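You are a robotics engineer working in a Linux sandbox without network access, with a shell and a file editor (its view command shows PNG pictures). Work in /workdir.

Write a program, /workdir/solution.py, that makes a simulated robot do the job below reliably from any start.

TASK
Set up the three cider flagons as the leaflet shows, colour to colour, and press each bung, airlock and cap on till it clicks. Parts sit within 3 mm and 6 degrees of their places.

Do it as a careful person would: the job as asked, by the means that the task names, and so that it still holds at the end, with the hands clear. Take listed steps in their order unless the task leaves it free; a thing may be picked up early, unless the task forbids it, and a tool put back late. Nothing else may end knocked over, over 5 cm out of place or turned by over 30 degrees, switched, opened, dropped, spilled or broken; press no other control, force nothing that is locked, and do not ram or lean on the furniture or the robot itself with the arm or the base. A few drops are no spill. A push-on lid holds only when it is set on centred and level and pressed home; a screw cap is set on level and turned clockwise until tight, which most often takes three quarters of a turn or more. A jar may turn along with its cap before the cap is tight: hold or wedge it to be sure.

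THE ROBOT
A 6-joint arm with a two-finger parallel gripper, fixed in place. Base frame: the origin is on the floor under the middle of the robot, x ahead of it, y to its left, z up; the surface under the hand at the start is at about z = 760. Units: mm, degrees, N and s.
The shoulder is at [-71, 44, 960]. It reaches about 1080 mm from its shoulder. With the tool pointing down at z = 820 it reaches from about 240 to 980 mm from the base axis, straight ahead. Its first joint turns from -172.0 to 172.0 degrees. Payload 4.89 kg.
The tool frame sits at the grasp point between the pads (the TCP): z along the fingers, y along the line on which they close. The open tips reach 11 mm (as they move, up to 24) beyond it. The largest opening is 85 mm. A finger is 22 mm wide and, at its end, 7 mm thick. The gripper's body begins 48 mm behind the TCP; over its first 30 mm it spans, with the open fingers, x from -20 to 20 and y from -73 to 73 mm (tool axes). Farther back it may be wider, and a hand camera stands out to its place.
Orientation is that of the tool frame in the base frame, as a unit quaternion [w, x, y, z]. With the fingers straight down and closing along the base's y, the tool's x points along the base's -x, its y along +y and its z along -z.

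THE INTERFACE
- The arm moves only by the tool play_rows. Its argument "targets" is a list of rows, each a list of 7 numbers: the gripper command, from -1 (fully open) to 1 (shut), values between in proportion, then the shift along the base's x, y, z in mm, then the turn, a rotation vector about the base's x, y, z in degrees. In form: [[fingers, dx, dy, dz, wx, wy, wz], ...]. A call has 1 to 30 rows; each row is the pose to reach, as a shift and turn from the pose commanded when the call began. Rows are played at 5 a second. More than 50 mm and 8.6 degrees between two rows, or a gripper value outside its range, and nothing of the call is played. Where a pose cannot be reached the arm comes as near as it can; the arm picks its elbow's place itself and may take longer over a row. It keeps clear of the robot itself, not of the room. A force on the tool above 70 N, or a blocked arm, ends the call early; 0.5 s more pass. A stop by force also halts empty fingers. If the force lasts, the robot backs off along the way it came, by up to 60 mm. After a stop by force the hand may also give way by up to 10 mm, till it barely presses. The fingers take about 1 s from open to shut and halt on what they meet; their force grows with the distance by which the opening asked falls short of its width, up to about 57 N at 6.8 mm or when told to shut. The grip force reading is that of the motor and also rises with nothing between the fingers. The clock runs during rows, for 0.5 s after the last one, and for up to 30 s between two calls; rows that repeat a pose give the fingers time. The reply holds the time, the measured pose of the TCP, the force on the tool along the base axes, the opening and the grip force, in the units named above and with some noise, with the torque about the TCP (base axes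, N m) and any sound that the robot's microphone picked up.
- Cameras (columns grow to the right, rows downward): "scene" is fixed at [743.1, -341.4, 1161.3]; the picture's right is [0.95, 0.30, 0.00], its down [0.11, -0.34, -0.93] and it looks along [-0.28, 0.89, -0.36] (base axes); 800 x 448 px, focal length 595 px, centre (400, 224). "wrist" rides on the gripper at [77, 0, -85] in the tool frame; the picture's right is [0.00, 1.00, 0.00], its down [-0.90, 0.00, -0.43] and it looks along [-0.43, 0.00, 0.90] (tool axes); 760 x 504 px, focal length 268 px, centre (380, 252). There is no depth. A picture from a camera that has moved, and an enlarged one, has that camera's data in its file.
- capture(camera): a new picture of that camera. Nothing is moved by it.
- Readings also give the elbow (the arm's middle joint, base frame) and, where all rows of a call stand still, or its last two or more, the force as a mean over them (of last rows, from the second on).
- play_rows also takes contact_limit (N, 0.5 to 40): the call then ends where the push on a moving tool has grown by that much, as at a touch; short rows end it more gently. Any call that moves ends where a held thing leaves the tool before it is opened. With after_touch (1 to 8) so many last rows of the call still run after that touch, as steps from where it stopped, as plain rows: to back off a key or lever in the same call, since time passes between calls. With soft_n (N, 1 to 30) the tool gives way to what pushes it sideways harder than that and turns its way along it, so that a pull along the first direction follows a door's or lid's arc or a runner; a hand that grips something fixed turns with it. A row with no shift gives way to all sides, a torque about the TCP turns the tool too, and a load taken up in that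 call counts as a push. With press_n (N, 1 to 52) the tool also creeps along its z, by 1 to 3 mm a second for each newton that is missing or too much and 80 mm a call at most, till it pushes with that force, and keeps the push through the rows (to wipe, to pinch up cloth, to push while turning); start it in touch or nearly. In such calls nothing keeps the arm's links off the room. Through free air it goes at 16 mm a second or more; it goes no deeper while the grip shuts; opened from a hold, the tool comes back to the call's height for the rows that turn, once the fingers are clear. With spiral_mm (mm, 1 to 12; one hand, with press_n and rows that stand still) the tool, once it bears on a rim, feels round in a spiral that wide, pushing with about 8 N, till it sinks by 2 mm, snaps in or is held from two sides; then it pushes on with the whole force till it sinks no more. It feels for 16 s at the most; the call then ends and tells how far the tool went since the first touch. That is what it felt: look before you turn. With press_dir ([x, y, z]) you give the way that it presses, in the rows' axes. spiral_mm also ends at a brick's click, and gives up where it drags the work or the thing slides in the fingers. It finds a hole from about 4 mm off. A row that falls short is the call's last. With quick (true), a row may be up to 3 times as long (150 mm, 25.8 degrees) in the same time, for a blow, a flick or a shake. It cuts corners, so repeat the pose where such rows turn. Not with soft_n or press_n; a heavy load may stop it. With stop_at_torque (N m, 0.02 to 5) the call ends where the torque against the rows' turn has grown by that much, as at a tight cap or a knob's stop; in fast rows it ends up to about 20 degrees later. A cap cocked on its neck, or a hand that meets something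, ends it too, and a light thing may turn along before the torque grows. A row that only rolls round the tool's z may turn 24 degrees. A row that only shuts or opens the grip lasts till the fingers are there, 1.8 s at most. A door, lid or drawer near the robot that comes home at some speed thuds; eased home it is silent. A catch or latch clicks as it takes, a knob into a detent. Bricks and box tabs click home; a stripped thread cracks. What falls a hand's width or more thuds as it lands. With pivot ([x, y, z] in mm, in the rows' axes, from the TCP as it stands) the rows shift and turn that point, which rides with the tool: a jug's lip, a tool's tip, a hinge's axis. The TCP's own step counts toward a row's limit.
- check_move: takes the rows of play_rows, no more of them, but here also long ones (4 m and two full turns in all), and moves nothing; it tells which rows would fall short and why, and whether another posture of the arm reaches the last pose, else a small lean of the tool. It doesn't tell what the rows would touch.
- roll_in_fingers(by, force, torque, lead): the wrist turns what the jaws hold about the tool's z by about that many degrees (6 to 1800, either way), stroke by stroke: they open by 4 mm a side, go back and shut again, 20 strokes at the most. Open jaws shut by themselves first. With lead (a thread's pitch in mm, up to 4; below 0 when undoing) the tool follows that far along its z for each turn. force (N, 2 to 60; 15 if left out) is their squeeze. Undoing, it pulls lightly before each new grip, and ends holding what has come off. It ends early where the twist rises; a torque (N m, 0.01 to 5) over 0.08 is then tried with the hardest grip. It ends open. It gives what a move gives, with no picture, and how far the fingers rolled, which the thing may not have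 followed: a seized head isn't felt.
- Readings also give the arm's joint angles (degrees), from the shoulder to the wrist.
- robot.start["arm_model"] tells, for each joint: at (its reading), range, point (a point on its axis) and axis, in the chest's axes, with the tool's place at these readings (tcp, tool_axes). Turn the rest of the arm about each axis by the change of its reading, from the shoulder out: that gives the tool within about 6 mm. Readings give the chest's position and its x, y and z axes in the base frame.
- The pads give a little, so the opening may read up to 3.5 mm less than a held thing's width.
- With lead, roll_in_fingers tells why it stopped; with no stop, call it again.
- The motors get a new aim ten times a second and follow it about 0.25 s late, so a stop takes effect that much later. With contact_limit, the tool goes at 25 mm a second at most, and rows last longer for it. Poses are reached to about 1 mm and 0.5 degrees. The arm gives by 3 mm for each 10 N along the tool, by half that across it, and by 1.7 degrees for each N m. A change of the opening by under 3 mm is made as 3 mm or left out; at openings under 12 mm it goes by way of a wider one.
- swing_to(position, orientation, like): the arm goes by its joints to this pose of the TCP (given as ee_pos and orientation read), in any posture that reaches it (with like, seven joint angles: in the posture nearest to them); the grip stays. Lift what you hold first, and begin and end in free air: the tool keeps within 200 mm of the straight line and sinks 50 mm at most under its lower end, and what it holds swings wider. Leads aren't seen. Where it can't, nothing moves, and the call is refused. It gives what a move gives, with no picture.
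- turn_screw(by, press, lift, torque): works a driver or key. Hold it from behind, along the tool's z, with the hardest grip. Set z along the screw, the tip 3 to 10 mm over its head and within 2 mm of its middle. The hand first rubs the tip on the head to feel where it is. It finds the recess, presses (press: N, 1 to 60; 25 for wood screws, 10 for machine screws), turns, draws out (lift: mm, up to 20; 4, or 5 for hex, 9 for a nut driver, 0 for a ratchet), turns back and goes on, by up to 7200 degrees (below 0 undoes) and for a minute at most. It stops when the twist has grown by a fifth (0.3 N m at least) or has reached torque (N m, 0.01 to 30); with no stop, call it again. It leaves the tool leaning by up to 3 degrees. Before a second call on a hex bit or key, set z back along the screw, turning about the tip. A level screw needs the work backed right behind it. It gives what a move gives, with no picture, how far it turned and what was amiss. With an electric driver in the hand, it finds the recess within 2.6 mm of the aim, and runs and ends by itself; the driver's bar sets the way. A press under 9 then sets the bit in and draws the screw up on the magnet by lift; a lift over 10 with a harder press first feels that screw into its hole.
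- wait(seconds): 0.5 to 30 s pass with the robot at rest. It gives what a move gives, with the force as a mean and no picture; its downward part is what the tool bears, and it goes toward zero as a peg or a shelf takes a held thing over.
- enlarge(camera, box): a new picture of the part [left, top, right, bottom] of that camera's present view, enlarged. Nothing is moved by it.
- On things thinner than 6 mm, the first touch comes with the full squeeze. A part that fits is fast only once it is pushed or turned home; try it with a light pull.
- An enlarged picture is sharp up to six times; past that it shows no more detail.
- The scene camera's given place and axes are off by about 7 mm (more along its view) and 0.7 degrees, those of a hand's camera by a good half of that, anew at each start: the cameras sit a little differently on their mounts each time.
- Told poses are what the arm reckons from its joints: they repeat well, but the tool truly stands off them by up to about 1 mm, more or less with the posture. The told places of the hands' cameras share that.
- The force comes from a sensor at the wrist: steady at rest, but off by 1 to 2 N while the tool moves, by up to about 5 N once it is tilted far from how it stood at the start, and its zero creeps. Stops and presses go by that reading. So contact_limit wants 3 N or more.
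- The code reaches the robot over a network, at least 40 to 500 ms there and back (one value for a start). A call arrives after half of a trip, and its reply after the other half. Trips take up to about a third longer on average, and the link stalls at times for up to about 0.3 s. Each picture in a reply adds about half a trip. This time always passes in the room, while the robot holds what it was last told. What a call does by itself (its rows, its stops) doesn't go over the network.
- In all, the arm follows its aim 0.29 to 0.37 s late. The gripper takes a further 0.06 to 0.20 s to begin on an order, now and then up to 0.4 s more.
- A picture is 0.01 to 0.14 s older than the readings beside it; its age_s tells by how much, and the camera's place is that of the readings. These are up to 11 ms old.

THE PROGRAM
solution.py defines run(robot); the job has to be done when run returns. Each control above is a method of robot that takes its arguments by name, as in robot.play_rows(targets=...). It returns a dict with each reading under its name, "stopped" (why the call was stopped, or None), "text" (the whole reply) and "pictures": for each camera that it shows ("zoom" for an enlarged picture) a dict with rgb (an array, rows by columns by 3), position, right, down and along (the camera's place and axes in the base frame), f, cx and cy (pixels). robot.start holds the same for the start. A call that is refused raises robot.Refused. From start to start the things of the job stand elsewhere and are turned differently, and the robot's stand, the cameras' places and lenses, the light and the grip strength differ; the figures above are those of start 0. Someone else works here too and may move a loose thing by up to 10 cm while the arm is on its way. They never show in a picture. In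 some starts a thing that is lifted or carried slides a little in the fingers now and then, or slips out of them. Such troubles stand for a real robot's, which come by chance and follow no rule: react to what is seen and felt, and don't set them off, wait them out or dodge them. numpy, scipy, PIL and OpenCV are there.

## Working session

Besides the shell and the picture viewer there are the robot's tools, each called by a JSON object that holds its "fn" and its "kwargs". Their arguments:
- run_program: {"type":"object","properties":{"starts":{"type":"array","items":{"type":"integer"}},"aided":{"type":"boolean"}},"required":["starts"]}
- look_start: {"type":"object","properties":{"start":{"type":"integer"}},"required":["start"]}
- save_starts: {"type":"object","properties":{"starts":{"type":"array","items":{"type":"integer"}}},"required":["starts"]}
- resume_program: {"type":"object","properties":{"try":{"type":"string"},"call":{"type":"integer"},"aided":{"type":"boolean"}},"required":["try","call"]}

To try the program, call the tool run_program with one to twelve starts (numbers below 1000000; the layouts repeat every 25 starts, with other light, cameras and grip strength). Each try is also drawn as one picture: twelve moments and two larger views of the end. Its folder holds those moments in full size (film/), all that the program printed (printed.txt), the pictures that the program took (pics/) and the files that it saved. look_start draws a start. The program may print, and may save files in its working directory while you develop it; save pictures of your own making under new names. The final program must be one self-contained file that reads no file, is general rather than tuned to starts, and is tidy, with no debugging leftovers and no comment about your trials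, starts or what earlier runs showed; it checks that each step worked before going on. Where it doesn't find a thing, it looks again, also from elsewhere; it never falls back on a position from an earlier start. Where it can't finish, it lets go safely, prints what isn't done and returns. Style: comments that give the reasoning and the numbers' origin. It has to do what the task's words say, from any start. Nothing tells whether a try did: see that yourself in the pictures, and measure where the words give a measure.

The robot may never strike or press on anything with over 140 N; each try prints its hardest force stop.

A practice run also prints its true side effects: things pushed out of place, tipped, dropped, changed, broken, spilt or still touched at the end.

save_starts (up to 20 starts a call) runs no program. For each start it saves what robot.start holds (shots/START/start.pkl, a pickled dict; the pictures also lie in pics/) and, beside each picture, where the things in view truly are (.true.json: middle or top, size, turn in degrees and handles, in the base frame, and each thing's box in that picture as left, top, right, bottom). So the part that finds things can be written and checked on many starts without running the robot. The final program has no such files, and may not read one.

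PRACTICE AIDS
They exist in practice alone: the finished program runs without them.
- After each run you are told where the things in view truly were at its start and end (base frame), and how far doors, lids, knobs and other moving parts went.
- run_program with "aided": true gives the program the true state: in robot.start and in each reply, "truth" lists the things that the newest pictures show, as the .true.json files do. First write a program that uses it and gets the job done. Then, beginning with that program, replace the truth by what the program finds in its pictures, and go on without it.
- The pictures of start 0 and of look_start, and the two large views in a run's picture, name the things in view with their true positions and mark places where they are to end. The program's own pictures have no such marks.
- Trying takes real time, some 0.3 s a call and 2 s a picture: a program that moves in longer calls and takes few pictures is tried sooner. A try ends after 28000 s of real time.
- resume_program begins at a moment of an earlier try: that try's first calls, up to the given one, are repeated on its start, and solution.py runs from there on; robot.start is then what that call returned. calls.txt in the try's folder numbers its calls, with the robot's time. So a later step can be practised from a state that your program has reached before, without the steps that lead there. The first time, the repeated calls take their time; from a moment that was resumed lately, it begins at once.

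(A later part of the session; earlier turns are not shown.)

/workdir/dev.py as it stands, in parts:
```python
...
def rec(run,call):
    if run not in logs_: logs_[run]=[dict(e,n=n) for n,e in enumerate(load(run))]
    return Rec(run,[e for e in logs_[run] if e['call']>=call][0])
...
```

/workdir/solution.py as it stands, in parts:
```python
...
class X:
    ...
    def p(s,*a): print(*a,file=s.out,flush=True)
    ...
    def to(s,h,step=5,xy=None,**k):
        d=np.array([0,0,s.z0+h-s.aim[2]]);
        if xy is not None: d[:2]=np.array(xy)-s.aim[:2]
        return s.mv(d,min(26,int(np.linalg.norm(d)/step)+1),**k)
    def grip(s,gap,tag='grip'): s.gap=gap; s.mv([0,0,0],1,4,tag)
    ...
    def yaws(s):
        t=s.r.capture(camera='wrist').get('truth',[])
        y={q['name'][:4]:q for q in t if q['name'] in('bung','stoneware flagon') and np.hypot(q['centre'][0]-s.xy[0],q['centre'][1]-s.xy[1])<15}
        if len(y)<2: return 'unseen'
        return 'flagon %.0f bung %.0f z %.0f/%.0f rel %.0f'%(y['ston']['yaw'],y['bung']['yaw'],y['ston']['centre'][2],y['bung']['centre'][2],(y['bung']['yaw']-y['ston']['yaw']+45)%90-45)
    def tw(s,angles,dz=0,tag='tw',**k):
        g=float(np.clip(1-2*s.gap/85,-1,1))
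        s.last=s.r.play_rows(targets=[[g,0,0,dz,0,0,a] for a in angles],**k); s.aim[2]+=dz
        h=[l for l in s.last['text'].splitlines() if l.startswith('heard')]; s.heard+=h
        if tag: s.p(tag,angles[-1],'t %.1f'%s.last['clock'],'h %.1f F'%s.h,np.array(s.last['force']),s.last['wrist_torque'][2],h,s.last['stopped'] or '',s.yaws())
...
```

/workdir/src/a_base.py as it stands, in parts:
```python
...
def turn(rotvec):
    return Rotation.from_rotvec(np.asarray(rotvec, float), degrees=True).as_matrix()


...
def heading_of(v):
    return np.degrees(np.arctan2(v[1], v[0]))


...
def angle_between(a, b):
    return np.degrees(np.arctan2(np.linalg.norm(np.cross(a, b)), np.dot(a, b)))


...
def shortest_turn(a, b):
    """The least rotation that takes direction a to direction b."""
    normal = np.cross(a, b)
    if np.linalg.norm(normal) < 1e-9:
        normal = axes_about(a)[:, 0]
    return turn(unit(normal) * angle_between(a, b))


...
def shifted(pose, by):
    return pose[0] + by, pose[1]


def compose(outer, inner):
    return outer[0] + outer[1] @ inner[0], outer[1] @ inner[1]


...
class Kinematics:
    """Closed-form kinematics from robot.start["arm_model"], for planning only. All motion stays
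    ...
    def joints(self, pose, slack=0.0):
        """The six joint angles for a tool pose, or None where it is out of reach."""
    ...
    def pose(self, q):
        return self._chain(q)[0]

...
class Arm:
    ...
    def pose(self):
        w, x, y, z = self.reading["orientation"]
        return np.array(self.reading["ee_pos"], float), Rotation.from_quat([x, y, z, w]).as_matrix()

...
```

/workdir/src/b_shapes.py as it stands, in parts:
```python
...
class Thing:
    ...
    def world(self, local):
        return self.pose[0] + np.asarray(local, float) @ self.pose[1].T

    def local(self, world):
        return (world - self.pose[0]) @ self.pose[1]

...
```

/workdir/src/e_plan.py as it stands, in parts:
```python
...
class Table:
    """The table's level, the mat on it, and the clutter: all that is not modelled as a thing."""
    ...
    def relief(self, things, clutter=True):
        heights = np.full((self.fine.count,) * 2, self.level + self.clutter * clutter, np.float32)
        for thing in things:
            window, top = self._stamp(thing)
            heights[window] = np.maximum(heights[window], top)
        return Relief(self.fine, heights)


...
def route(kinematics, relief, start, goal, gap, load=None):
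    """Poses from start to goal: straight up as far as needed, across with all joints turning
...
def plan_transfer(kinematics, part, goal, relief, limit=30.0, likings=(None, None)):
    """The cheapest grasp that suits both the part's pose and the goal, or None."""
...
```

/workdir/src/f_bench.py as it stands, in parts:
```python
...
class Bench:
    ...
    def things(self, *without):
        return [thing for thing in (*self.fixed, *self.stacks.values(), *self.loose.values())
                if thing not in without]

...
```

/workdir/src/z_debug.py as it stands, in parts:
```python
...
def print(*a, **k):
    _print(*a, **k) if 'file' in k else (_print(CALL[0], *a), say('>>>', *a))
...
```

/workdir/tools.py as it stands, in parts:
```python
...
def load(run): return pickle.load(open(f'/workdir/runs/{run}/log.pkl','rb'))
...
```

```bash
cd /workdir && grep -B8 -A14 "heard: pop" runs/015_start*/say.txt | cut -c1-190; grep -B3 -A3 "heard: pop" runs/015_start*/trace.txt | cut -c1-220
```

```text
runs/015_start0/say.txt-505 t1023   touched at 0.7 xy [0.2 0.1] F [-0.2 -0.6  3.1]
runs/015_start0/say.txt-512 t1033    ! ['heard: snap']  F [-5.3, -3.3, 33.6]
runs/015_start0/say.txt-520 t1048   stack yellow 0.79 err [ 0.  -0.4  0.6] tilt 0/0 label 2 [-0.6  0.2  6. ]
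runs/015_start0/say.txt-520 t1048   pressed ('yellow', 'airlock') clicked
runs/015_start0/say.txt-527 t1060 inspect blue airlock at [ 350.7 -300.3   16. ] err [ 0.3 -0.3  0.1] tilt 90/90 m0.95 free
runs/015_start0/say.txt-527 t1060   take cost 4.8 lean 30/60 open 50/50
runs/015_start0/say.txt-537 t1079   held gap 31.6/27N m0.96 moved [-0.3 -0.1 -0.2] [-0.  -0.2  0. ] err [ 0.8 -0.1  0.8] tilt 90/90
runs/015_start0/say.txt-540 t1088   held gap 31.6/27N m0.85 moved [-0.1  0.   0.1] [ 0.  -0.1 -0. ] err [ 0.8 -0.6  0.5] tilt 0/0
runs/015_start0/say.txt:543 t1095    ! ['heard: pop'] stopped in row 17: the force on the tool changed by as much as was asked; the commanded pose now lies on the row's line, as far along as
runs/015_start0/say.txt-543 t1095   lowered to 1.5 xy [-0.   0.1] F [ 3.  -0.1  3.6] stack [107.7  -0.6] err [0.9 0.3 0.6] ti
runs/015_start0/say.txt-550 t1112   touched at 0.8 xy [-0.2  0.1] F [ 0.  -0.7  3. ]
runs/015_start0/say.txt-555 t1119    ! ['heard: snap']  F [-2.6, -2.4, 24.3]
runs/015_start0/say.txt-563 t1133   stack blue 0.75 err [0.9 0.2 0.6] tilt 0/0 label -6 [107.8  -0.7   6. ]
runs/015_start0/say.txt-563 t1133   pressed ('blue', 'airlock') clicked
runs/015_start0/say.txt-569 t1144 inspect red cap at [  72.7 -193.6    6.5] err [ 0.5 -0.2  0.6] tilt 0/0 m0.96 
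runs/015_start0/say.txt-569 t1144   take cost 4.6 lean 0/0 open 58/58
runs/015_start0/say.txt-578 t1161   held gap 39.4/27N m0.88 moved [-0.1 -0.1 -0.3] [ 0.  -0.5  0. ] err [ 0.7 -0.2  1. ] tilt 0/0
runs/015_start0/say.txt-581 t1170   held gap 39.4/27N m0.86 moved [ 0.  -0.1 -0.1] [ 0.   0.1 -0. ] err [-0.3  0.9  0.2] tilt 0/1
runs/015_start0/say.txt-584 t1175   lowered to 3.9 xy [0.1 0.3] F [ 0.2 -0.4  3.5] stack [-108.5   -0.8] err [0.1 0.3 0.6] ti
runs/015_start0/say.txt-594 t1192   touched at 2.4 xy [-0.3 -0.7] F [ 0.  -0.1  3.5]
runs/015_start0/say.txt-600 t1201    ! ['heard: snap']  F [-3.4, -3.8, 29.2]
runs/015_start0/say.txt-609 t1217   stack red 0.58 err [ 0.4 -0.2  0.6] tilt 0/0 label 1 [-108.    -0.9    6. ]
runs/015_start0/say.txt-609 t1217   pressed ('red', 'cap') clicked
runs/015_start0/trace.txt-538 t1084.2 n20 d [ 34.8 229.8  96.9] at [667.7 260.2 941.5] miss [-0.1  0.7 -0.3] F [ 1.8 -0.7  2.3] T [-0.04, -0.01, 0.08] gap 31.6/27  
runs/015_start0/trace.txt-539 t1088.2 n16 d [ -0.6 144.2  55.2] at [667.4 403.6 996.4] miss [ 0.2 -0.2 -0.6] F [ 2.8 -0.1  2. ] T [-0.13, 0.0, 0.24] gap 31.6/27  
runs/015_start0/trace.txt-542 t1090.9 n7 d [  0.3  -0.2 -47. ] at [667.4 403.8 949.8] miss [-0.1  0.2 -0.2] F [ 2.5 -0.3  2.3] T [-0.18, -0.05, 0.23] gap 31.6/27  
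runs/015_start0/trace.txt:543 t1094.8 n19 d [  0.   0. -37.] at [667.5 403.7 923.5] miss [-0.   0.1 10.5] F [ 3.  -0.1  3.6] T [-0.18, -0.01, 0.28] gap 31.6/27 6.0 stopped in row 17: the force on the tool changed by as m
runs/015_start0/trace.txt-544 t1096.6 n3 d [0. 0. 0.] at [667.4 403.7 923.5] miss [-0.1  0.   0. ] F [ 2.6 -0.3  2.8] T [-0.2, -0.04, 0.27] gap 50.0/0  
runs/015_start0/trace.txt-545 t1098.2 n4 d [ 24.5 -24.4  20.1] at [691.8 379.1 943.3] miss [-0.2 -0.2 -0.3] F [2.3 0.5 2.4] T [-0.23, -0.03, 0.3] gap 50.0/0  
runs/015_start0/trace.txt-546 t1099.5 n2 d [ 0.   0.  64.7] at [ 691.4  379.  1008.5] miss [-0.6 -0.3  0.3] F [2.6 0.  2. ] T [-0.14, 0.03, 0.28] gap 50.0/0  
```

```bash
cd /workdir && (cat old/xh.py; cat <<'E'
def run(robot):
    x=X(robot,19,905.9,(576.6,638.9))
    x.tw([-10,-20,-22,-22])
    x.to(19,xy=(577.1,638.7))
    for k in range(4):
        x.to(-4,step=2,contact_limit=5.,tag='down')
        if x.h<2.5: break
        x.tw([0,-6,0,6,0,0],-3)
    x.to(0.3); x.heard=[]
    x.grip(45); x.to(2); x.grip(24)
    x.to(-8,tag='press')
    for i in range(3): x.tw([-2,-4,-6])
    x.tw([-2*(i+1) for i in range(30)],stop_at_torque=0.25)
    x.p(x.last['text'])
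    x.to(-8,tag='press')
    x.tw([1.*(i+1) for i in range(30)],stop_at_torque=0.25)
    x.to(-8,tag='press')
    for i in range(15): x.tw([-2,-2])
    for i in range(5): x.tw([2,2])
    x.to(2); x.grip(45); x.p(x.yaws())
E
) > solution.py
```

```text
(no output)
```

{"fn": "resume_program", "kwargs": {"try": "015_start3", "call": 185, "aided": true}}

```text
start 3: the program ran to its end; ended at 504 s after 64 calls; force stops 0; side effects: none; picture: runs/025_start3/film.png
truly, at the start (base frame, mm): stoneware flagon middle [502.0, 720.0, 807.0], turned -4.0 degrees; stoneware flagon middle [594.0, 844.0, 807.0], turned -130.0 degrees; stoneware flagon middle [324.0, 557.0, 807.0], turned -1.0 degrees; bung middle [745.0, 295.0, 753.0], turned -57.0 degrees; airlock middle [592.0, 376.0, 756.0], turned -177.0 degrees; dust cap middle [689.0, 340.0, 746.0], turned -11.0 degrees; bung middle [400.0, 473.0, 753.0], turned -47.0 degrees; airlock middle [451.0, 489.0, 756.0], turned -151.0 degrees; dust cap middle [894.0, 309.0, 746.0], turned -173.0 degrees; bung middle [782.0, 552.0, 753.0], turned 7.0 degrees; airlock middle [613.0, 417.0, 756.0], turned -142.0 degrees; dust cap middle [680.0, 206.0, 746.0], turned -178.0 degrees; apple middle [105.0, 630.0, 792.0], turned 130.0 degrees; apple middle [169.0, 694.0, 791.0], turned -145.0 degrees; quince middle [258.0, 774.0, 801.0], turned 44.0 degrees
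truly, at the end (base frame, mm): stoneware flagon middle [576.0, 638.0, 813.0], turned -65.0 degrees; stoneware flagon middle [652.0, 561.0, 813.0], turned -44.0 degrees; stoneware flagon middle [728.0, 485.0, 813.0], turned -45.0 degrees; bung middle [576.0, 638.0, 881.0], turned 115.0 degrees; airlock middle [592.0, 376.0, 756.0], turned -177.0 degrees; dust cap middle [689.0, 340.0, 746.0], turned -11.0 degrees; bung middle [400.0, 473.0, 753.0], turned -47.0 degrees; airlock middle [451.0, 489.0, 756.0], turned -151.0 degrees; dust cap middle [894.0, 309.0, 746.0], turned -173.0 degrees; bung middle [782.0, 552.0, 753.0], turned 7.0 degrees; airlock middle [613.0, 417.0, 756.0], turned -142.0 degrees; dust cap middle [680.0, 206.0, 746.0], turned -178.0 degrees; cider flagons leaflet middle [923.0, 632.0, 873.0], turned -42.0 degrees; quince middle [258.0, 774.0, 801.0], turned 44.0 degrees; airlock stand middle [815.0, 413.0, 755.0], turned -45.0 degrees; tumbler middle [466.0, 1018.0, 808.0], turned -45.0 degrees
```

```bash
cd /workdir && cut -c1-250 runs/025_start3/x.txt
```

```text
tw -22 t 430.4 h 20.5 F [-0.6  0.  -0.1] 0.01 []  flagon -47 bung -170 z 813/901 rel -33
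down xy [576.8 638.3] h 0.2 F [-0.2  0.6  0.7] gap 30.5/50 stopped in row 13: the force on the tool
grip xy [576.8 638.3] h 0.2 F [-0.1  0.2 -0.2] gap 44.9/0 
grip xy [576.8 638.4] h 1.9 F [-0.4  0.4 -0.4] gap 30.0/30 
press xy [576.8 638.3] h 1.8 F [-2.6 -1.9 17.2] gap 30.0/30 
tw -6 t 445.8 h 1.3 F [-3.3 -1.1 15.3] 0.17 []  flagon -47 bung -176 z 813/881 rel -39
tw -6 t 447.4 h 0.8 F [-1.9  0.8 14.6] 0.15 []  flagon -47 bung 178 z 813/881 rel -45
tw -6 t 448.9 h 0.4 F [-1.3  0.4 14.1] 0.11 []  flagon -47 bung 172 z 813/881 rel 39
tw -60 t 459.8 h -2.2 F [-0.7  0.  -0.2] 0.03 ['heard: snap'] stopped in row 30: the torque grew by the amount asked; the commanded pose is now the measured one flagon -62 bung 106 z 813/881 rel -12
clock: 459.8
ee_pos: [575.8, 639.3, 903.7]
orientation: [0.003, -0.661, 0.751, 0.002]
force: [-0.7, 0.0, -0.2]
wrist_torque: [-0.03, -0.02, 0.03]
finger_gap: 28.8
gripper_force: 24.3
joint angles: [41.6, 50.2, 0.0, 52.6, 103.2, 89.8, -41.1]
elbow: [298.8, 222.2, 1232.1]
joints allow a turn about the tool's z of: [210.0, -130.0]
chest position: [-0.2, 0.0, 960.0]
chest axes: [[1.0, 0.0, 0.0], [0.0, 1.0, 0.0], [0.0, 0.0, 1.0]]
heard: snap
stopped in row 30: the torque grew by the amount asked; the commanded pose is now the measured one
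press xy [575.8 639.3] h -2.2 F [-0.3 -0.  -0.7] gap 28.8/24 
tw 30.0 t 470.1 h -2.2 F [-0.3  0.  -0.4] -0.07 []  flagon -53 bung 136 z 813/881 rel 9
press xy [575.7 639. ] h -2.2 F [-0.2 -0.2 -0.5] gap 28.8/23 
tw -2 t 472.9 h -2.2 F [-0.4  0.6 -0.4] 0.03 []  flagon -53 bung 134 z 813/881 rel 7
tw -2 t 474.3 h -2.2 F [ 0.3  0.8 -0.4] 0.09 []  flagon -53 bung 132 z 813/881 rel 5
tw -2 t 475.6 h -2.2 F [-0.8 -0.4 -0.9] 0.12 []  flagon -53 bung 130 z 813/881 rel 3
tw -2 t 477.0 h -2.2 F [ 0.1 -0.1 -1. ] 0.1 []  flagon -53 bung 128 z 813/881 rel 1
tw -2 t 478.4 h -2.2 F [-0.1  0.1 -0.3] 0.12 []  flagon -53 bung 126 z 813/881 rel -1
tw -2 t 479.7 h -2.2 F [-0.5  0.2 -1.3] 0.09 []  flagon -53 bung 124 z 813/881 rel -3
tw -2 t 481.1 h -2.2 F [ 0.  -0.3 -0.1] 0.09 []  flagon -53 bung 122 z 813/881 rel -5
tw -2 t 482.5 h -2.2 F [-0.9  0.6  0. ] 0.12 []  flagon -53 bung 120 z 813/881 rel -7
tw -2 t 483.8 h -2.2 F [-0.6  0.6 -0.5] 0.1 []  flagon -54 bung 118 z 813/881 rel -8
tw -2 t 485.2 h -2.1 F [-2.2  0.4 -0.3] 0.05 []  flagon -56 bung 116 z 814/881 rel -8
tw -2 t 486.6 h -2.2 F [-0.3  0.3 -0.9] 0.13 []  flagon -58 bung 114 z 813/881 rel -8
tw -2 t 487.9 h -2.2 F [-0.3 -0.1 -1.4] 0.14 []  flagon -60 bung 112 z 813/881 rel -8
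tw -2 t 489.3 h -2.2 F [-0.3 -0.6 -0.2] 0.12 []  flagon -61 bung 110 z 813/881 rel -9
tw -2 t 490.7 h -2.1 F [-2.6  0.2 -0.4] 0.18 []  flagon -62 bung 109 z 814/881 rel -9
tw -2 t 492.1 h -2.2 F [-2.1  0.1 -0.9] 0.14 []  flagon -64 bung 106 z 814/881 rel -10
tw 2 t 493.5 h -2.2 F [-1.1  0.3  0. ] -0.02 []  flagon -64 bung 108 z 813/881 rel -8
tw 2 t 494.8 h -2.2 F [-1.2  0.3 -0.2] -0.02 []  flagon -64 bung 110 z 813/881 rel -6
tw 2 t 496.2 h -2.2 F [-1.3 -0.4 -0.8] -0.07 []  flagon -64 bung 112 z 813/881 rel -4
tw 2 t 497.7 h -2.2 F [-0.7  0.  -0.4] -0.09 []  flagon -64 bung 114 z 813/881 rel -2
tw 2 t 499.1 h -2.2 F [-0.8  0.2 -0.1] -0.09 []  flagon -64 bung 116 z 813/881 rel 0
grip xy [576.5 639.2] h 4.8 F [-0.7  0.9 -1.6] gap 44.9/0 
flagon -65 bung 115 z 813/881 rel 0
```

```bash
cd /workdir && cat > t9.py <<'E'
from dev import *
run='015_start6'
r=rec(run,178)
st=pickle.load(open('shots/6/start.pkl','rb')); kin=Kinematics(st)
tray=r.things[0]; table=Table(tray)
rel=table.relief(r.things,clutter=False)
hand=r.e['hand']; held=r.held
print(hand[0],kin.joints(hand,10),kin.limits.T)
front=heading_of(-tray.pose[1][:,1])
lab=next(t for t in r.things if t.kind=='label' and t.colour=='yellow')
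well=tray.world([WELL_PITCH*round(tray.local(lab.middle)[0]/WELL_PITCH),0,0])
seat=(np.array([*well[:2],table.level+6]),turn(UP*front))
part=held.at(compose(shifted(hand,-HOVER*UP),held.pose))
t=plan_transfer(kin,part,seat,rel)
print(t.cost,kin.joints(t.take),kin.joints(t.leave), t.leave[0])
goal=shifted(t.leave,HOVER*UP)
print(route(kin,rel,hand,goal,34,held) is None)
first,last=kin.joints(hand,10),kin.joints(goal,2)
for q in np.linspace(first,last,12):
    p=kin.pose(q); p2=(p[0],shortest_turn(p[1]@held.axis,UP)@p[1])
    print(q,p[0],angle_between(p[1]@held.axis,UP).round(),kin.joints(p2,8), kin.joints(shifted(p2,200*UP),8) is not None)
E
python t9.py; sed -n '/^36[0-9] /p' runs/015_start3/trace.txt | cut -c1-200
```

```text
[636.62 811.   956.58] [ 48.28  67.34  23.54 120.15  95.82  10.26] [[-166.  -91.   12.  -62.   18. -171.]
 [ 166.  108.  160.  269.  162.  171.]]
3.3731475976899192 [ 48.32  69.39  30.5  129.26  95.96  10.46] [ 37.3   58.73  38.61  78.05 113.42 131.39] [652.16 498.33 887.77]
True
[ 48.28  67.34  23.54 120.15  95.82  10.26] [636.63 811.   956.56] 0.0 [ 48.29  67.26  23.74 120.36  95.84  10.25] False
[ 47.28  66.49  24.03 115.38  97.42  21.27] [644.91 784.69 950.14] 5.0 [ 48.24  64.82  29.2  121.86 101.32  20.39] False
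[ 46.28  65.65  24.52 110.61  99.02  32.28] [651.62 757.49 944.96] 9.0 [ 48.13  63.24  32.49 120.99 106.53  31.09] False
[ 45.29  64.8   25.02 105.84 100.62  43.29] [656.78 729.57 941.09] 12.0 [ 47.9   62.19  34.26 118.04 111.19  42.41] False
[ 44.29  63.96  25.51 101.08 102.22  54.31] [660.46 701.08 938.6 ] 13.0 [ 47.47  61.51  34.83 113.23 115.02  54.32] False
[ 43.29  63.11  26.    96.31 103.82  65.32] [662.74 672.18 937.56] 14.0 [ 46.79  61.11  34.39 106.9  117.81  66.64] False
[ 42.29  62.27  26.49  91.54 105.42  76.33] [663.7  643.03 938.  ] 14.0 [ 45.84  60.92  33.19  99.54 119.43  79.07] False
[ 41.29  61.42  26.99  86.77 107.02  87.34] [663.42 613.77 939.94] 13.0 [ 44.61  60.85  31.52  91.76 119.88  91.2 ] False
[ 40.29  60.58  27.48  82.   108.62  98.35] [662.02 584.54 943.4 ] 11.0 [ 43.1   60.72  29.81  84.25 119.28 102.69] False
[ 39.29  59.73  27.97  77.23 110.22 109.36] [659.6  555.47 948.37] 8.0 [ 41.35  60.32  28.59  77.56 117.83 113.26] False
[ 38.29  58.89  28.47  72.47 111.82 120.37] [656.27 526.7  954.84] 4.0 [ 39.4   59.43  28.3   72.07 115.78 122.81] False
[ 37.3   58.04  28.96  67.7  113.42 131.39] [652.16 498.33 962.77] 0.0 [ 37.27  57.94  29.14  67.87 113.34 131.33] False
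361 t746.7 n8 d [ -0.3  -0.5 -65.3] at [782.4 552.9 786.3] miss [ 0.7 -0.1 -0.7] F [-0.2  0.9  0. ] T [-0.15, 0.0, 0.03] gap 29.3/49  
362 t747.9 n2 d [-0.7  0.1  0.7] at [781.3 552.6 786.4] miss [ 0.4 -0.5 -1.3] F [-0.3  0.2 -0.3] T [-0.02, 0.02, 0.02] gap 29.3/50  
363 t749.1 n2 d [0.4 0.4 0.6] at [782.1 553.2 787.3] miss [ 0.8 -0.3 -1. ] F [-0.9  0.5 -0.3] T [-0.05, -0.08, 0.04] gap 29.3/49  
364 t750.4 n2 d [-0.4 -0.2 -0.3] at [782.2 553.2 787.4] miss [ 1.4 -0.1 -0.6] F [-0.9  0.3  0. ] T [-0.03, -0.07, 0.03] gap 29.3/49  
365 t752.5 n9 d [  0.   0. -18.] at [781.7 553.2 778.4] miss [ 0.9 -0.1  8.4] F [-0.2  0.7  0.9] T [-0.07, -0.04, 0.04] gap 29.3/49 4.0 stopped in row 7: the force on the tool changed by as much a
366 t754.5 n3 d [0. 0. 0.] at [781.7 553.2 778.4] miss [0. 0. 0.] F [-0.6  0.4  0.4] T [-0.03, -0.01, 0.03] gap 48.7/0  
367 t756.1 n4 d [ 0.9  1.  40. ] at [782.3 554.  818.2] miss [-0.3 -0.2 -0.2] F [-0.8 -0.1 -1. ] T [0.01, -0.08, 0.0] gap 48.7/0  
368 t787.1 n8 d [  0.    0.  256.6] at [781.3 552.9 849.6] miss [  -1.3   -1.3 -225.4] F [-0.3  0.6 -0.2] T [-0.07, 0.01, 0.03] gap 48.7/0  
```

View /workdir/runs/015_start6/film.png

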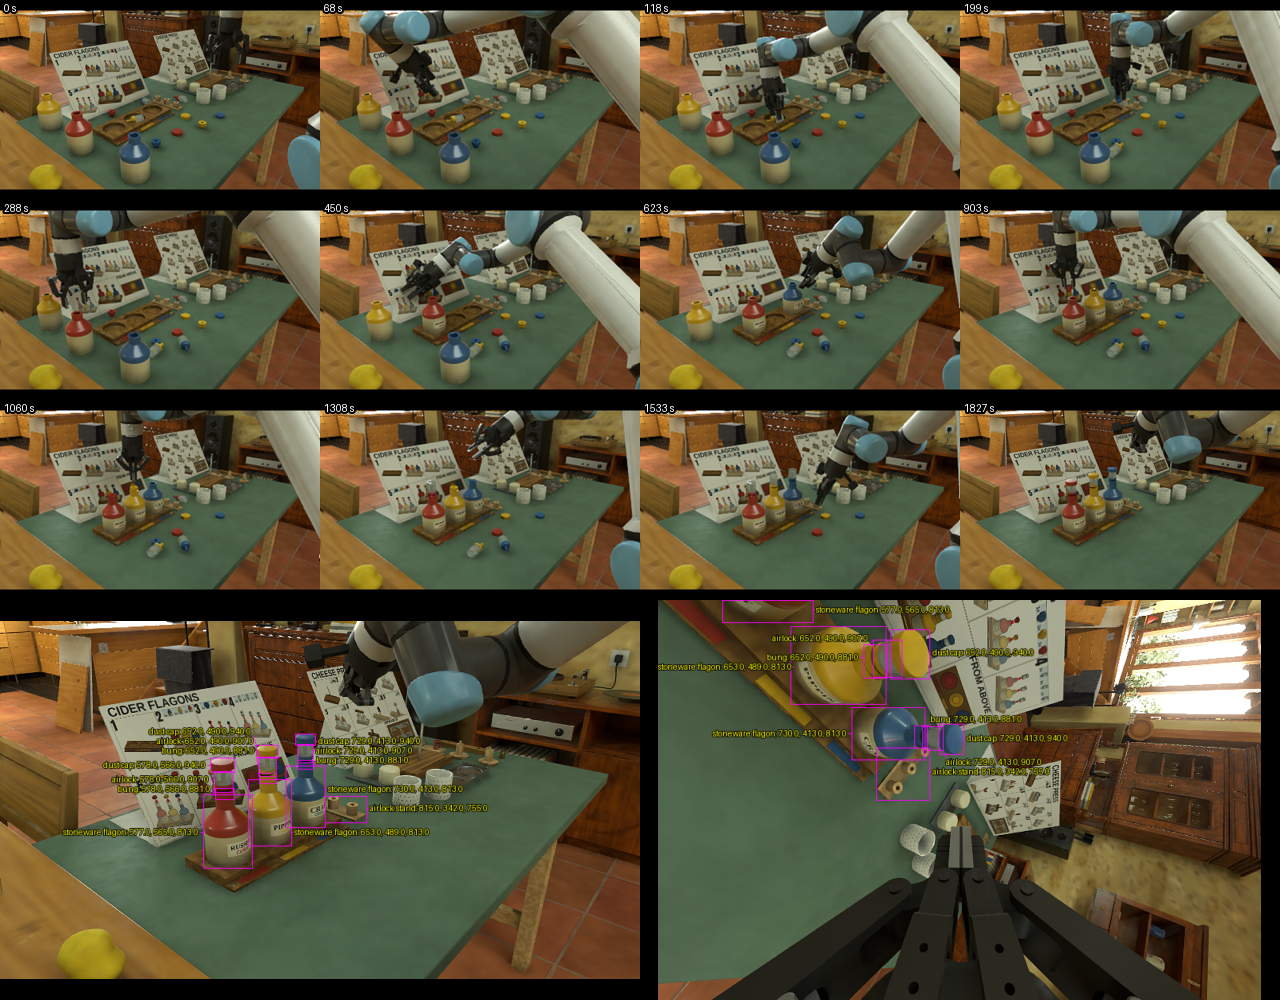

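```bash
cd /workdir && grep -B4 -A8 "held thing left" runs/015_start16/say.txt | cut -c1-170 | head -30; grep -B3 -A1 "held thing" runs/015_start{6,16}/trace.txt | cut -c1-200; cat src/c_see.py
```

```text
445 t1025   stack red 0.78 err [0.2 1.6 0.9] tilt 0/0 label -2 [-109.    -1.1    6. ]
445 t1025   pressed ('red', 'airlock') clicked
453 t1042 inspect yellow airlock at [ 225.5 -240.4   15.8] err [0.3 0.5 0.2] tilt 90/90 m0.89 free
453 t1042   take cost 4.7 lean 45/45 open 50/50
461 t1059    ! [] stopped in row 5: the held thing left the tool; the commanded pose is now the measured one F [-1.2, -1.5, 2.8]
461 t1059 >>> Trying again: stopped in row 5: the held thing left the tool; the commanded pose is now the measured one
473 t1088 search 0 missing []
473 t1088 PARK ('yellow', 'airlock')
481 t1110 inspect yellow airlock at [ 227.6 -243.1   16.3] err [0.2 0.2 0.6] tilt 90/90 m0.95 free
481 t1110   take cost 0.0 lean 0/0 open 50/50
490 t1131   held gap 31.6/19N m0.93 moved [ 1.   0.3 -0.1] [-0.   0.1  0. ] err [ 1.3 -0.2  0.7] tilt 90/90
494 t1143   held gap 31.6/19N m0.86 moved [-0.1  0.1  0. ] [ 0.  -0.1 -0. ] err [-0.9  0.1  1.4] tilt 90/90
499 t1152   lowered to 0.6 xy [-0.7 -0.4] F [ 0.8 -0.2  1.4] stack [-0.4 -1.7] err [0.6 1.1 0.8] ti
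507 t1166 inspect yellow airlock at [ 225.2 -236.5   15.8] err [-0.4  0.7  0.2] tilt 90/90 m0.88 free
runs/015_start6/trace.txt-38 t120.3 n3 d [0. 0. 0.] at [639.2 487.6 782. ] miss [ 0.8  0.2 -0. ] F [1.5 0.9 1.9] T [-0.09, 0.15, 0.02] gap 32.0/31  
runs/015_start6/trace.txt-39 t121.8 n3 d [ 0.  0. 12.] at [639.  487.7 794. ] miss [ 0.6  0.3 -0. ] F [1.2 1.4 1.3] T [-0.16, 0.12, 0.01] gap 32.0/30  
runs/015_start6/trace.txt-40 t124.0 n7 d [ 0.  0. 63.] at [638.5 487.6 857.6] miss [0.1 0.2 0.6] F [0.4 0.6 0.7] T [-0.12, 0.08, 0.02] gap 32.0/30  
runs/015_start6/trace.txt:42 t127.2 n22 d [-178.5 -171.8   -7. ] at [581.  413.6 862.5] miss [121.1  97.9  12.4] F [0.8 1.  1.2] T [-0.11, 0.1, -0.01] gap 26.9/0  stopped in row 10: the held thing lef
runs/015_start6/trace.txt-43 t132.6 n22 d [   8.1 -217.5  223.6] at [ 589.3  195.8 1086.3] miss [ 0.2 -0.3  0.2] F [1.4 0.5 1.6] T [-0.2, 0.17, 0.09] gap 26.9/0  
--
runs/015_start16/trace.txt-458 t1053.6 n10 d [ 28.3   0.5 -27.7] at [139.3 832.7 769.8] miss [ 0.  -0.3 -0.1] F [-1.6 -1.5  3.7] T [0.18, 0.21, 0.14] gap 50.1/0 5.0 
runs/015_start16/trace.txt-459 t1055.5 n3 d [0. 0. 0.] at [139.6 832.7 769.9] miss [ 0.3 -0.3 -0. ] F [-1.5 -1.4  3.8] T [0.21, 0.17, 0.17] gap 31.6/19  
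runs/015_start16/trace.txt-460 t1057.1 n3 d [ 0.  0. 12.] at [139.6 832.7 782. ] miss [ 0.3 -0.3  0.1] F [-1.4 -1.4  3.2] T [0.17, 0.17, 0.11] gap 31.6/19  
runs/015_start16/trace.txt:461 t1058.9 n7 d [ 0.  0. 63.] at [139.5 832.6 842.7] miss [ 0.2 -0.4 -2.2] F [-1.2 -1.5  2.8] T [0.2, 0.15, 0.12] gap 26.8/0  stopped in row 5: the held thing left the tool
runs/015_start16/trace.txt-462 t1064.0 n20 d [  12.  -109.2  249.9] at [ 151.2  723.3 1092.2] miss [-0.3 -0.1 -0.4] F [-0.5 -1.7  2.1] T [0.27, 0.09, 0.11] gap 26.8/0  


# ------------------------------------------------------------------------------------------
# Pictures
# ------------------------------------------------------------------------------------------


def ramp(x, low, high):
    return np.clip((x - low) / (high - low), 0.0, 1.0)


def log_colour(rgb):
    """Logarithms turn shading and colour cast into mere offsets; the 4 damps noise in the dark."""
    return np.log(np.asarray(rgb, np.float32) + 4.0)


def greenish(logs):
    red, green, blue = np.moveaxis(logs, -1, 0)
    return (green - red > 0.08) & (green > blue) & (green > np.log(44.0))


# How surely a pixel has each paint, from a = log(red/green), b = log(blue/green) and the log of
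# its brightness, all counted from the green mat's. Each ramp lies between what the paint shows
# under glare and what the nearest other paint shows. Typical (a, b, brightness): red (1.1, 0, 0.6),
# yellow (0.4, -0.9, 0.9), blue (-0.2, 0.5, 0.4), wood (0.5, -0.4, 0.3), white (0.2, 0.2, 0.7).
PAINTS = {
    "red": lambda a, b, v: np.minimum(ramp(a, 0.4, 0.7), ramp(a + b, 0.4, 0.7)),
    "yellow": lambda a, b, v: np.minimum(ramp(0.5 * v - 2 * a - b, -0.12, 0.15), ramp(a, 0.1, 0.3))
    * ramp(-b, 0.15, 0.35),
    "blue": lambda a, b, v: np.minimum(ramp(b - a, 0.2, 0.5), ramp(b, 0.15, 0.35)),
    "wood": lambda a, b, v: np.minimum(ramp(a - b, 0.2, 0.55), ramp(a + b, 0.65, 0.45)),
    "white": lambda a, b, v: ramp(v, 0.05, 0.35) * ramp(np.hypot(a - 0.2, b - 0.17), 0.24, 0.12),
    "mat": lambda a, b, v: ramp(np.hypot(a, b), 0.22, 0.1) * ramp(v, 0.5, 0.35) * ramp(v, -1.3, -0.9),
}


class Camera:
    """What all pictures of one camera share: the mat's colour, and how far the camera truly
    sits off its told place (a shift and a turn in its own axes)."""

    def __init__(self):
        self.mount = np.zeros(6)
        self.mat = None

    def learn_mat(self, pictures):
        logs = np.vstack([log_colour(rgb)[::3, ::3].reshape(-1, 3) for rgb in pictures])
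        logs = logs[greenish(logs)]
        if len(logs) < 300:
            raise Trouble("the green work mat is not in view")
        self.mat = np.median(logs, axis=0)


class View:
    def __init__(self, picture, camera, hand=None):
        self.camera, self.hand = camera, hand
        self.rgb = np.asarray(picture["rgb"], np.uint8)
        self.told = (np.array(picture["position"], float),
                     np.column_stack([picture["right"], picture["down"], picture["along"]]))
        self.f, self.centre = picture["f"], np.array([picture["cx"], picture["cy"]], float)
        self.size = np.array(self.rgb.shape[1::-1])
        self.maps = {}

    @property
    def pose(self):
        return compose(self.told, (self.camera.mount[:3], turn(self.camera.mount[3:])))

    def project(self, points):
        origin, axes = self.pose
        seen = (np.asarray(points) - origin) @ axes
        depth = seen[..., 2]
        return self.centre + self.f * seen[..., :2] / np.maximum(depth, 1.0)[..., None], depth

    def rays(self, pixels):
        """Directions through pixels, scaled to a depth of 1."""
        flat = (np.asarray(pixels, float) - self.centre) / self.f
        return np.concatenate([flat, np.ones_like(flat[..., :1])], axis=-1) @ self.pose[1].T

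    def on_level(self, pixels, z):
        origin, rays = self.pose[0], self.rays(pixels)
        return origin + rays * ((z - origin[2]) / rays[..., 2:])

    def map(self, name):
        """One paint's share in each pixel, or "clear": where the hand does not hide the room."""
        if name not in self.maps:
            if name == "clear":
                self.maps[name] = self._clear_of_hand()
            else:
                logs = log_colour(cv2.GaussianBlur(self.rgb, (0, 0), 0.6)) - self.camera.mat
                red, green, blue = np.moveaxis(logs, -1, 0)
                share = PAINTS[name](red - green, blue - green, logs.max(axis=-1))
                self.maps[name] = share.astype(np.float32)
        return self.maps[name]

    def _clear_of_hand(self):
        step = 4
        pixels = step * (np.moveaxis(np.indices(self.size // step).T, 2, 2) + 0.5)
        hidden = np.zeros(pixels.shape[:2], bool)
        if self.hand:
            origin = self.hand.local(self.pose[0])
            rays = self.rays(pixels.reshape(-1, 2)) @ self.hand.pose[1]
            for piece in self.hand.pieces:
                if piece.paint == "hand":
                    hidden |= np.isfinite(piece.entry(origin, rays)).reshape(hidden.shape)
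        # A rim of 0.6 degrees allows for the camera's mount.
        hidden = ndimage.binary_dilation(hidden, iterations=int(self.f * 0.01 / step) + 1)
        return cv2.resize(np.float32(~hidden), self.size, interpolation=cv2.INTER_NEAREST)

    def sample(self, image, pixels):
        """The image (or the map of that name) between its pixels; 0 outside it."""
        image = self.map(image) if isinstance(image, str) else image
        grid = np.float32(pixels - 0.5).reshape(-1, 2)
        width = 1000
        padded = np.resize(grid, (len(grid) // width + 1, width, 2))
        values = cv2.remap(image, padded, None, cv2.INTER_LINEAR)
        return values.reshape(-1, *image.shape[2:])[:len(grid)].reshape(pixels.shape[:-1] + image.shape[2:])

    def hidden(self, points, things):
        """Which points lie behind one of the things, by more than a millimetre."""
        origin = self.pose[0]
        lengths = np.linalg.norm(points - origin, axis=1)
        return self.first_hit((points - origin) / lengths[:, None], things) < lengths - 1.0

    def first_hit(self, directions, things, paint=None):
        """How far along each unit direction the first piece (of that paint) is met."""
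        origin, distance = self.pose[0], np.full(len(directions), np.inf)
        for thing in things:
            near = np.linalg.norm(np.cross(directions, thing.middle - origin), axis=1) < thing.size
            for piece in thing.pieces if near.any() else ():
                if paint in (None, thing.paint(piece)):
                    met = piece.entry(thing.local(origin), directions[near] @ thing.pose[1])
                    distance[near] = np.minimum(distance[near], met)
        return distance


def outline(view, thing, others=(), count=48):
    """Where the thing's paints should end in a view, one entry to a paint and piece:
    (paint, points in the room, their pixels, outward normals, mm to a pixel)."""
    found = []
    for piece in thing.pieces:
        paint, corners = thing.paint(piece), thing.world(piece.points)
        pixels, depth = view.project(corners)
        if paint not in PAINTS or depth.min() < 20:
            continue
        order = cv2.convexHull(np.float32(pixels), returnPoints=False)[:, 0]
        order = np.append(order, order[0])
        sides = np.diff(pixels[order], axis=0)
        lengths = np.linalg.norm(sides, axis=1)
        run = np.append(0.0, np.cumsum(lengths))
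        number = int(np.clip(run[-1] / 2, 8, count))
        marks = (np.arange(number) + 0.5) * run[-1] / number
        side = np.searchsorted(run, marks) - 1
        share = ((marks - run[side]) / lengths[side])[:, None]
        points = (1 - share) * corners[order[side]] + share * corners[order[side + 1]]
        normals = sides[side, ::-1] * [1, -1] / lengths[side, None]
        pixels, depth = view.project(points)
        scale = depth / view.f
        # No edge shows where something stands in front, or where the same paint goes on behind.
        beside = view.rays(pixels + normals * np.maximum(1.5, 0.8 / scale)[:, None])
        beside /= np.linalg.norm(beside, axis=1, keepdims=True)
        company = [thing, *others]
        keep = (view.sample("clear", pixels) > 0.99) & np.isinf(view.first_hit(beside, company, paint))
        keep &= view.first_hit(beside, company) > np.linalg.norm(points - view.pose[0], axis=1) - 6.0
        if keep.any():
            found.append((paint, points[keep], pixels[keep], normals[keep], scale[keep]))
    return found


def find_edges(view, paint, pixels, normals, reach, fade):
    """How many pixels along each normal the paint ends, within `reach` pixels, and where such an
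    end was found at all. Gloss mirrors the room near an outline, so the paint may fade `fade`
    pixels early; the edge itself is where the colour changes most."""
    step = max(0.8, reach / 10)
    half, back = int(np.ceil(reach / step)), int(fade / step)
    offsets = step * np.arange(-half - 3 - back, half + 4)
    line = pixels[:, None] + offsets[:, None] * normals[:, None]
    share, colours = view.sample(paint, line), view.sample(view.rgb, line).astype(float)

    def windows(values, length):
        return np.lib.stride_tricks.sliding_window_view(values, length, axis=1)

    inside = windows(share, back + 2).max(axis=2)[:, :2 * half + 1]
    outside = windows(share[:, back + 5:], 2).mean(axis=2)
    logs = windows(log_colour(colours[:, back:]), 7)
    change = logs @ np.array([0.2, 0.4, 0.4, 0, -0.4, -0.4, -0.2])
    change = np.linalg.norm(change - 0.6 * change.mean(axis=2, keepdims=True), axis=2)
    strength = change * inside * (1 - 0.8 * outside)
    strength *= windows(view.sample("clear", line[:, back:]), 7).min(axis=2) > 0.99
    offsets = offsets[back + 3:-3]
    best = np.argmax(strength * (1 - 0.4 * np.abs(offsets) / reach), axis=1)
    rows = np.arange(len(best))
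    # The blur mixes the two colours evenly about the true edge, which places it between pixels.
    colours = colours[rows[:, None], back + best[:, None] + np.arange(7)]
    inner, outer = colours[:, :1], colours[:, -1:]
    mix = np.sum((colours - outer) * (inner - outer), axis=2) / (np.sum((inner - outer) ** 2, axis=2) + 1)
    offset = offsets[best] + step * (np.clip(mix, 0, 1).sum(axis=1) - 3.5)
    return offset, (strength[rows, best] > 0.08) & ((inside - outside)[rows, best] > 0.25)


def fade_of(thing):
    """How far inside its outline a thing's colour shows for sure: glaze mirrors more than plastic."""
    return 5.0 if thing.kind == "flagon" else 2.0


# The spread of the hand camera's mount, as described (mm, degrees), and of the table's level.
MOUNT_AND_LEVEL = np.array([4.0, 4.0, 4.0, 0.4, 0.4, 0.4, 20.0])


def fit(things, views, others=(), reaches=(8, 5, 3, 2, 1.5), calibrate=False, axes=np.eye(3)):
    """Moves things, within their freedom along `axes`, till their outlines lie on the edges in
    the views; these are sought within each of the `reaches` (mm) in turn. With `calibrate` the
    camera's mount and the table's level are found as well. Returns the share of each thing's
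    visible outline that was matched."""
    camera, size = views[0].camera, 6 * len(things) + 7
    spread = np.concatenate([thing.freedom for thing in things] + [MOUNT_AND_LEVEL * calibrate])
    moved = np.zeros(size)                             # so far, in units of the spread
    moved[-7:-1] = camera.mount / MOUNT_AND_LEVEL[:6] * calibrate
    for reach in reaches:
        rows, errors, sigmas = [np.zeros((0, size))], [[]], [[]]
        matched, total = np.zeros(len(things)), np.full(len(things), 4.0)
        for view, (index, thing) in product(views, enumerate(things)):
            origin, eye = view.pose
            rest = [other for other in (*things, *others) if other is not thing]
            for paint, points, pixels, normals, scale in outline(view, thing, rest):
                offset, ok = find_edges(view, paint, pixels, normals, max(reach / scale.mean(), 1.5),
                                        fade_of(thing) / scale.mean())
                sigma = np.maximum(0.35 * scale, 0.3)  # a third of a pixel, or the shapes' own error
                matched[index] += np.sum(ok & (np.abs(offset) * scale < 3 * sigma))
                total[index] += len(ok)
                # The way in which each point has to move to shift its edge by 1 mm.
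                slope = -np.sum(normals * (pixels - view.centre), axis=1) / view.f
                way = np.column_stack([normals, slope]) @ eye.T
                row = np.zeros((len(ok), size))
                row[:, 6 * index:6 * index + 6] = np.hstack(
                    [way @ axes, np.radians(np.cross(points - thing.middle, way)) @ axes])
                row[:, -7:] = np.hstack(
                    [-way @ eye, -np.radians(np.cross(points - origin, way)) @ eye, way[:, 2:]])
                rows.append(row[ok])
                errors.append((offset * scale)[ok])
                sigmas.append(sigma[ok])
        rows, errors, sigmas = np.vstack(rows) * spread, np.concatenate(errors), np.concatenate(sigmas)
        step = np.zeros(size)
        for width in (reach, reach / 2, reach / 4, reach / 8):       # ever stricter with outliers
            misfit = (errors - rows @ step) / np.maximum(width, 2 * sigmas)
            # Neighbouring edge points err alike: eight of them count as one.
            weighted = rows.T / (8 * sigmas ** 2 * (1 + misfit ** 2) ** 2)
            step = np.linalg.solve(weighted @ rows + np.eye(size), weighted @ errors - moved)
        moved += step
        step *= spread
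        camera.mount += step[-7:-1]
        for index, thing in enumerate(things):
            shift, spin = step[6 * index:6 * index + 6].reshape(2, 3) @ axes.T
            pivot, spin = thing.middle, turn(spin)
            thing.pose = (pivot + spin @ (thing.pose[0] - pivot) + shift + UP * step[-1],
                          spin @ thing.pose[1])
    return matched / total


def refit(thing, views, others, reach, axes=np.eye(3)):
    """Fits a thing whose pose may well be right already. A wide search can stray to the edge of
    a glare, so it counts only where it matches clearly more than a narrow one."""
    wide = thing.at(thing.pose)
    matched = fit([thing], views, others, (2, 1.5, 1.5), axes=axes)[0]
    more = fit([wide], views, others, (reach, 0.6 * reach, 2.5, 1.5, 1.5), axes=axes)[0]
    if more > matched + 0.03:
        thing.pose, matched = wide.pose, more
    return matched
```

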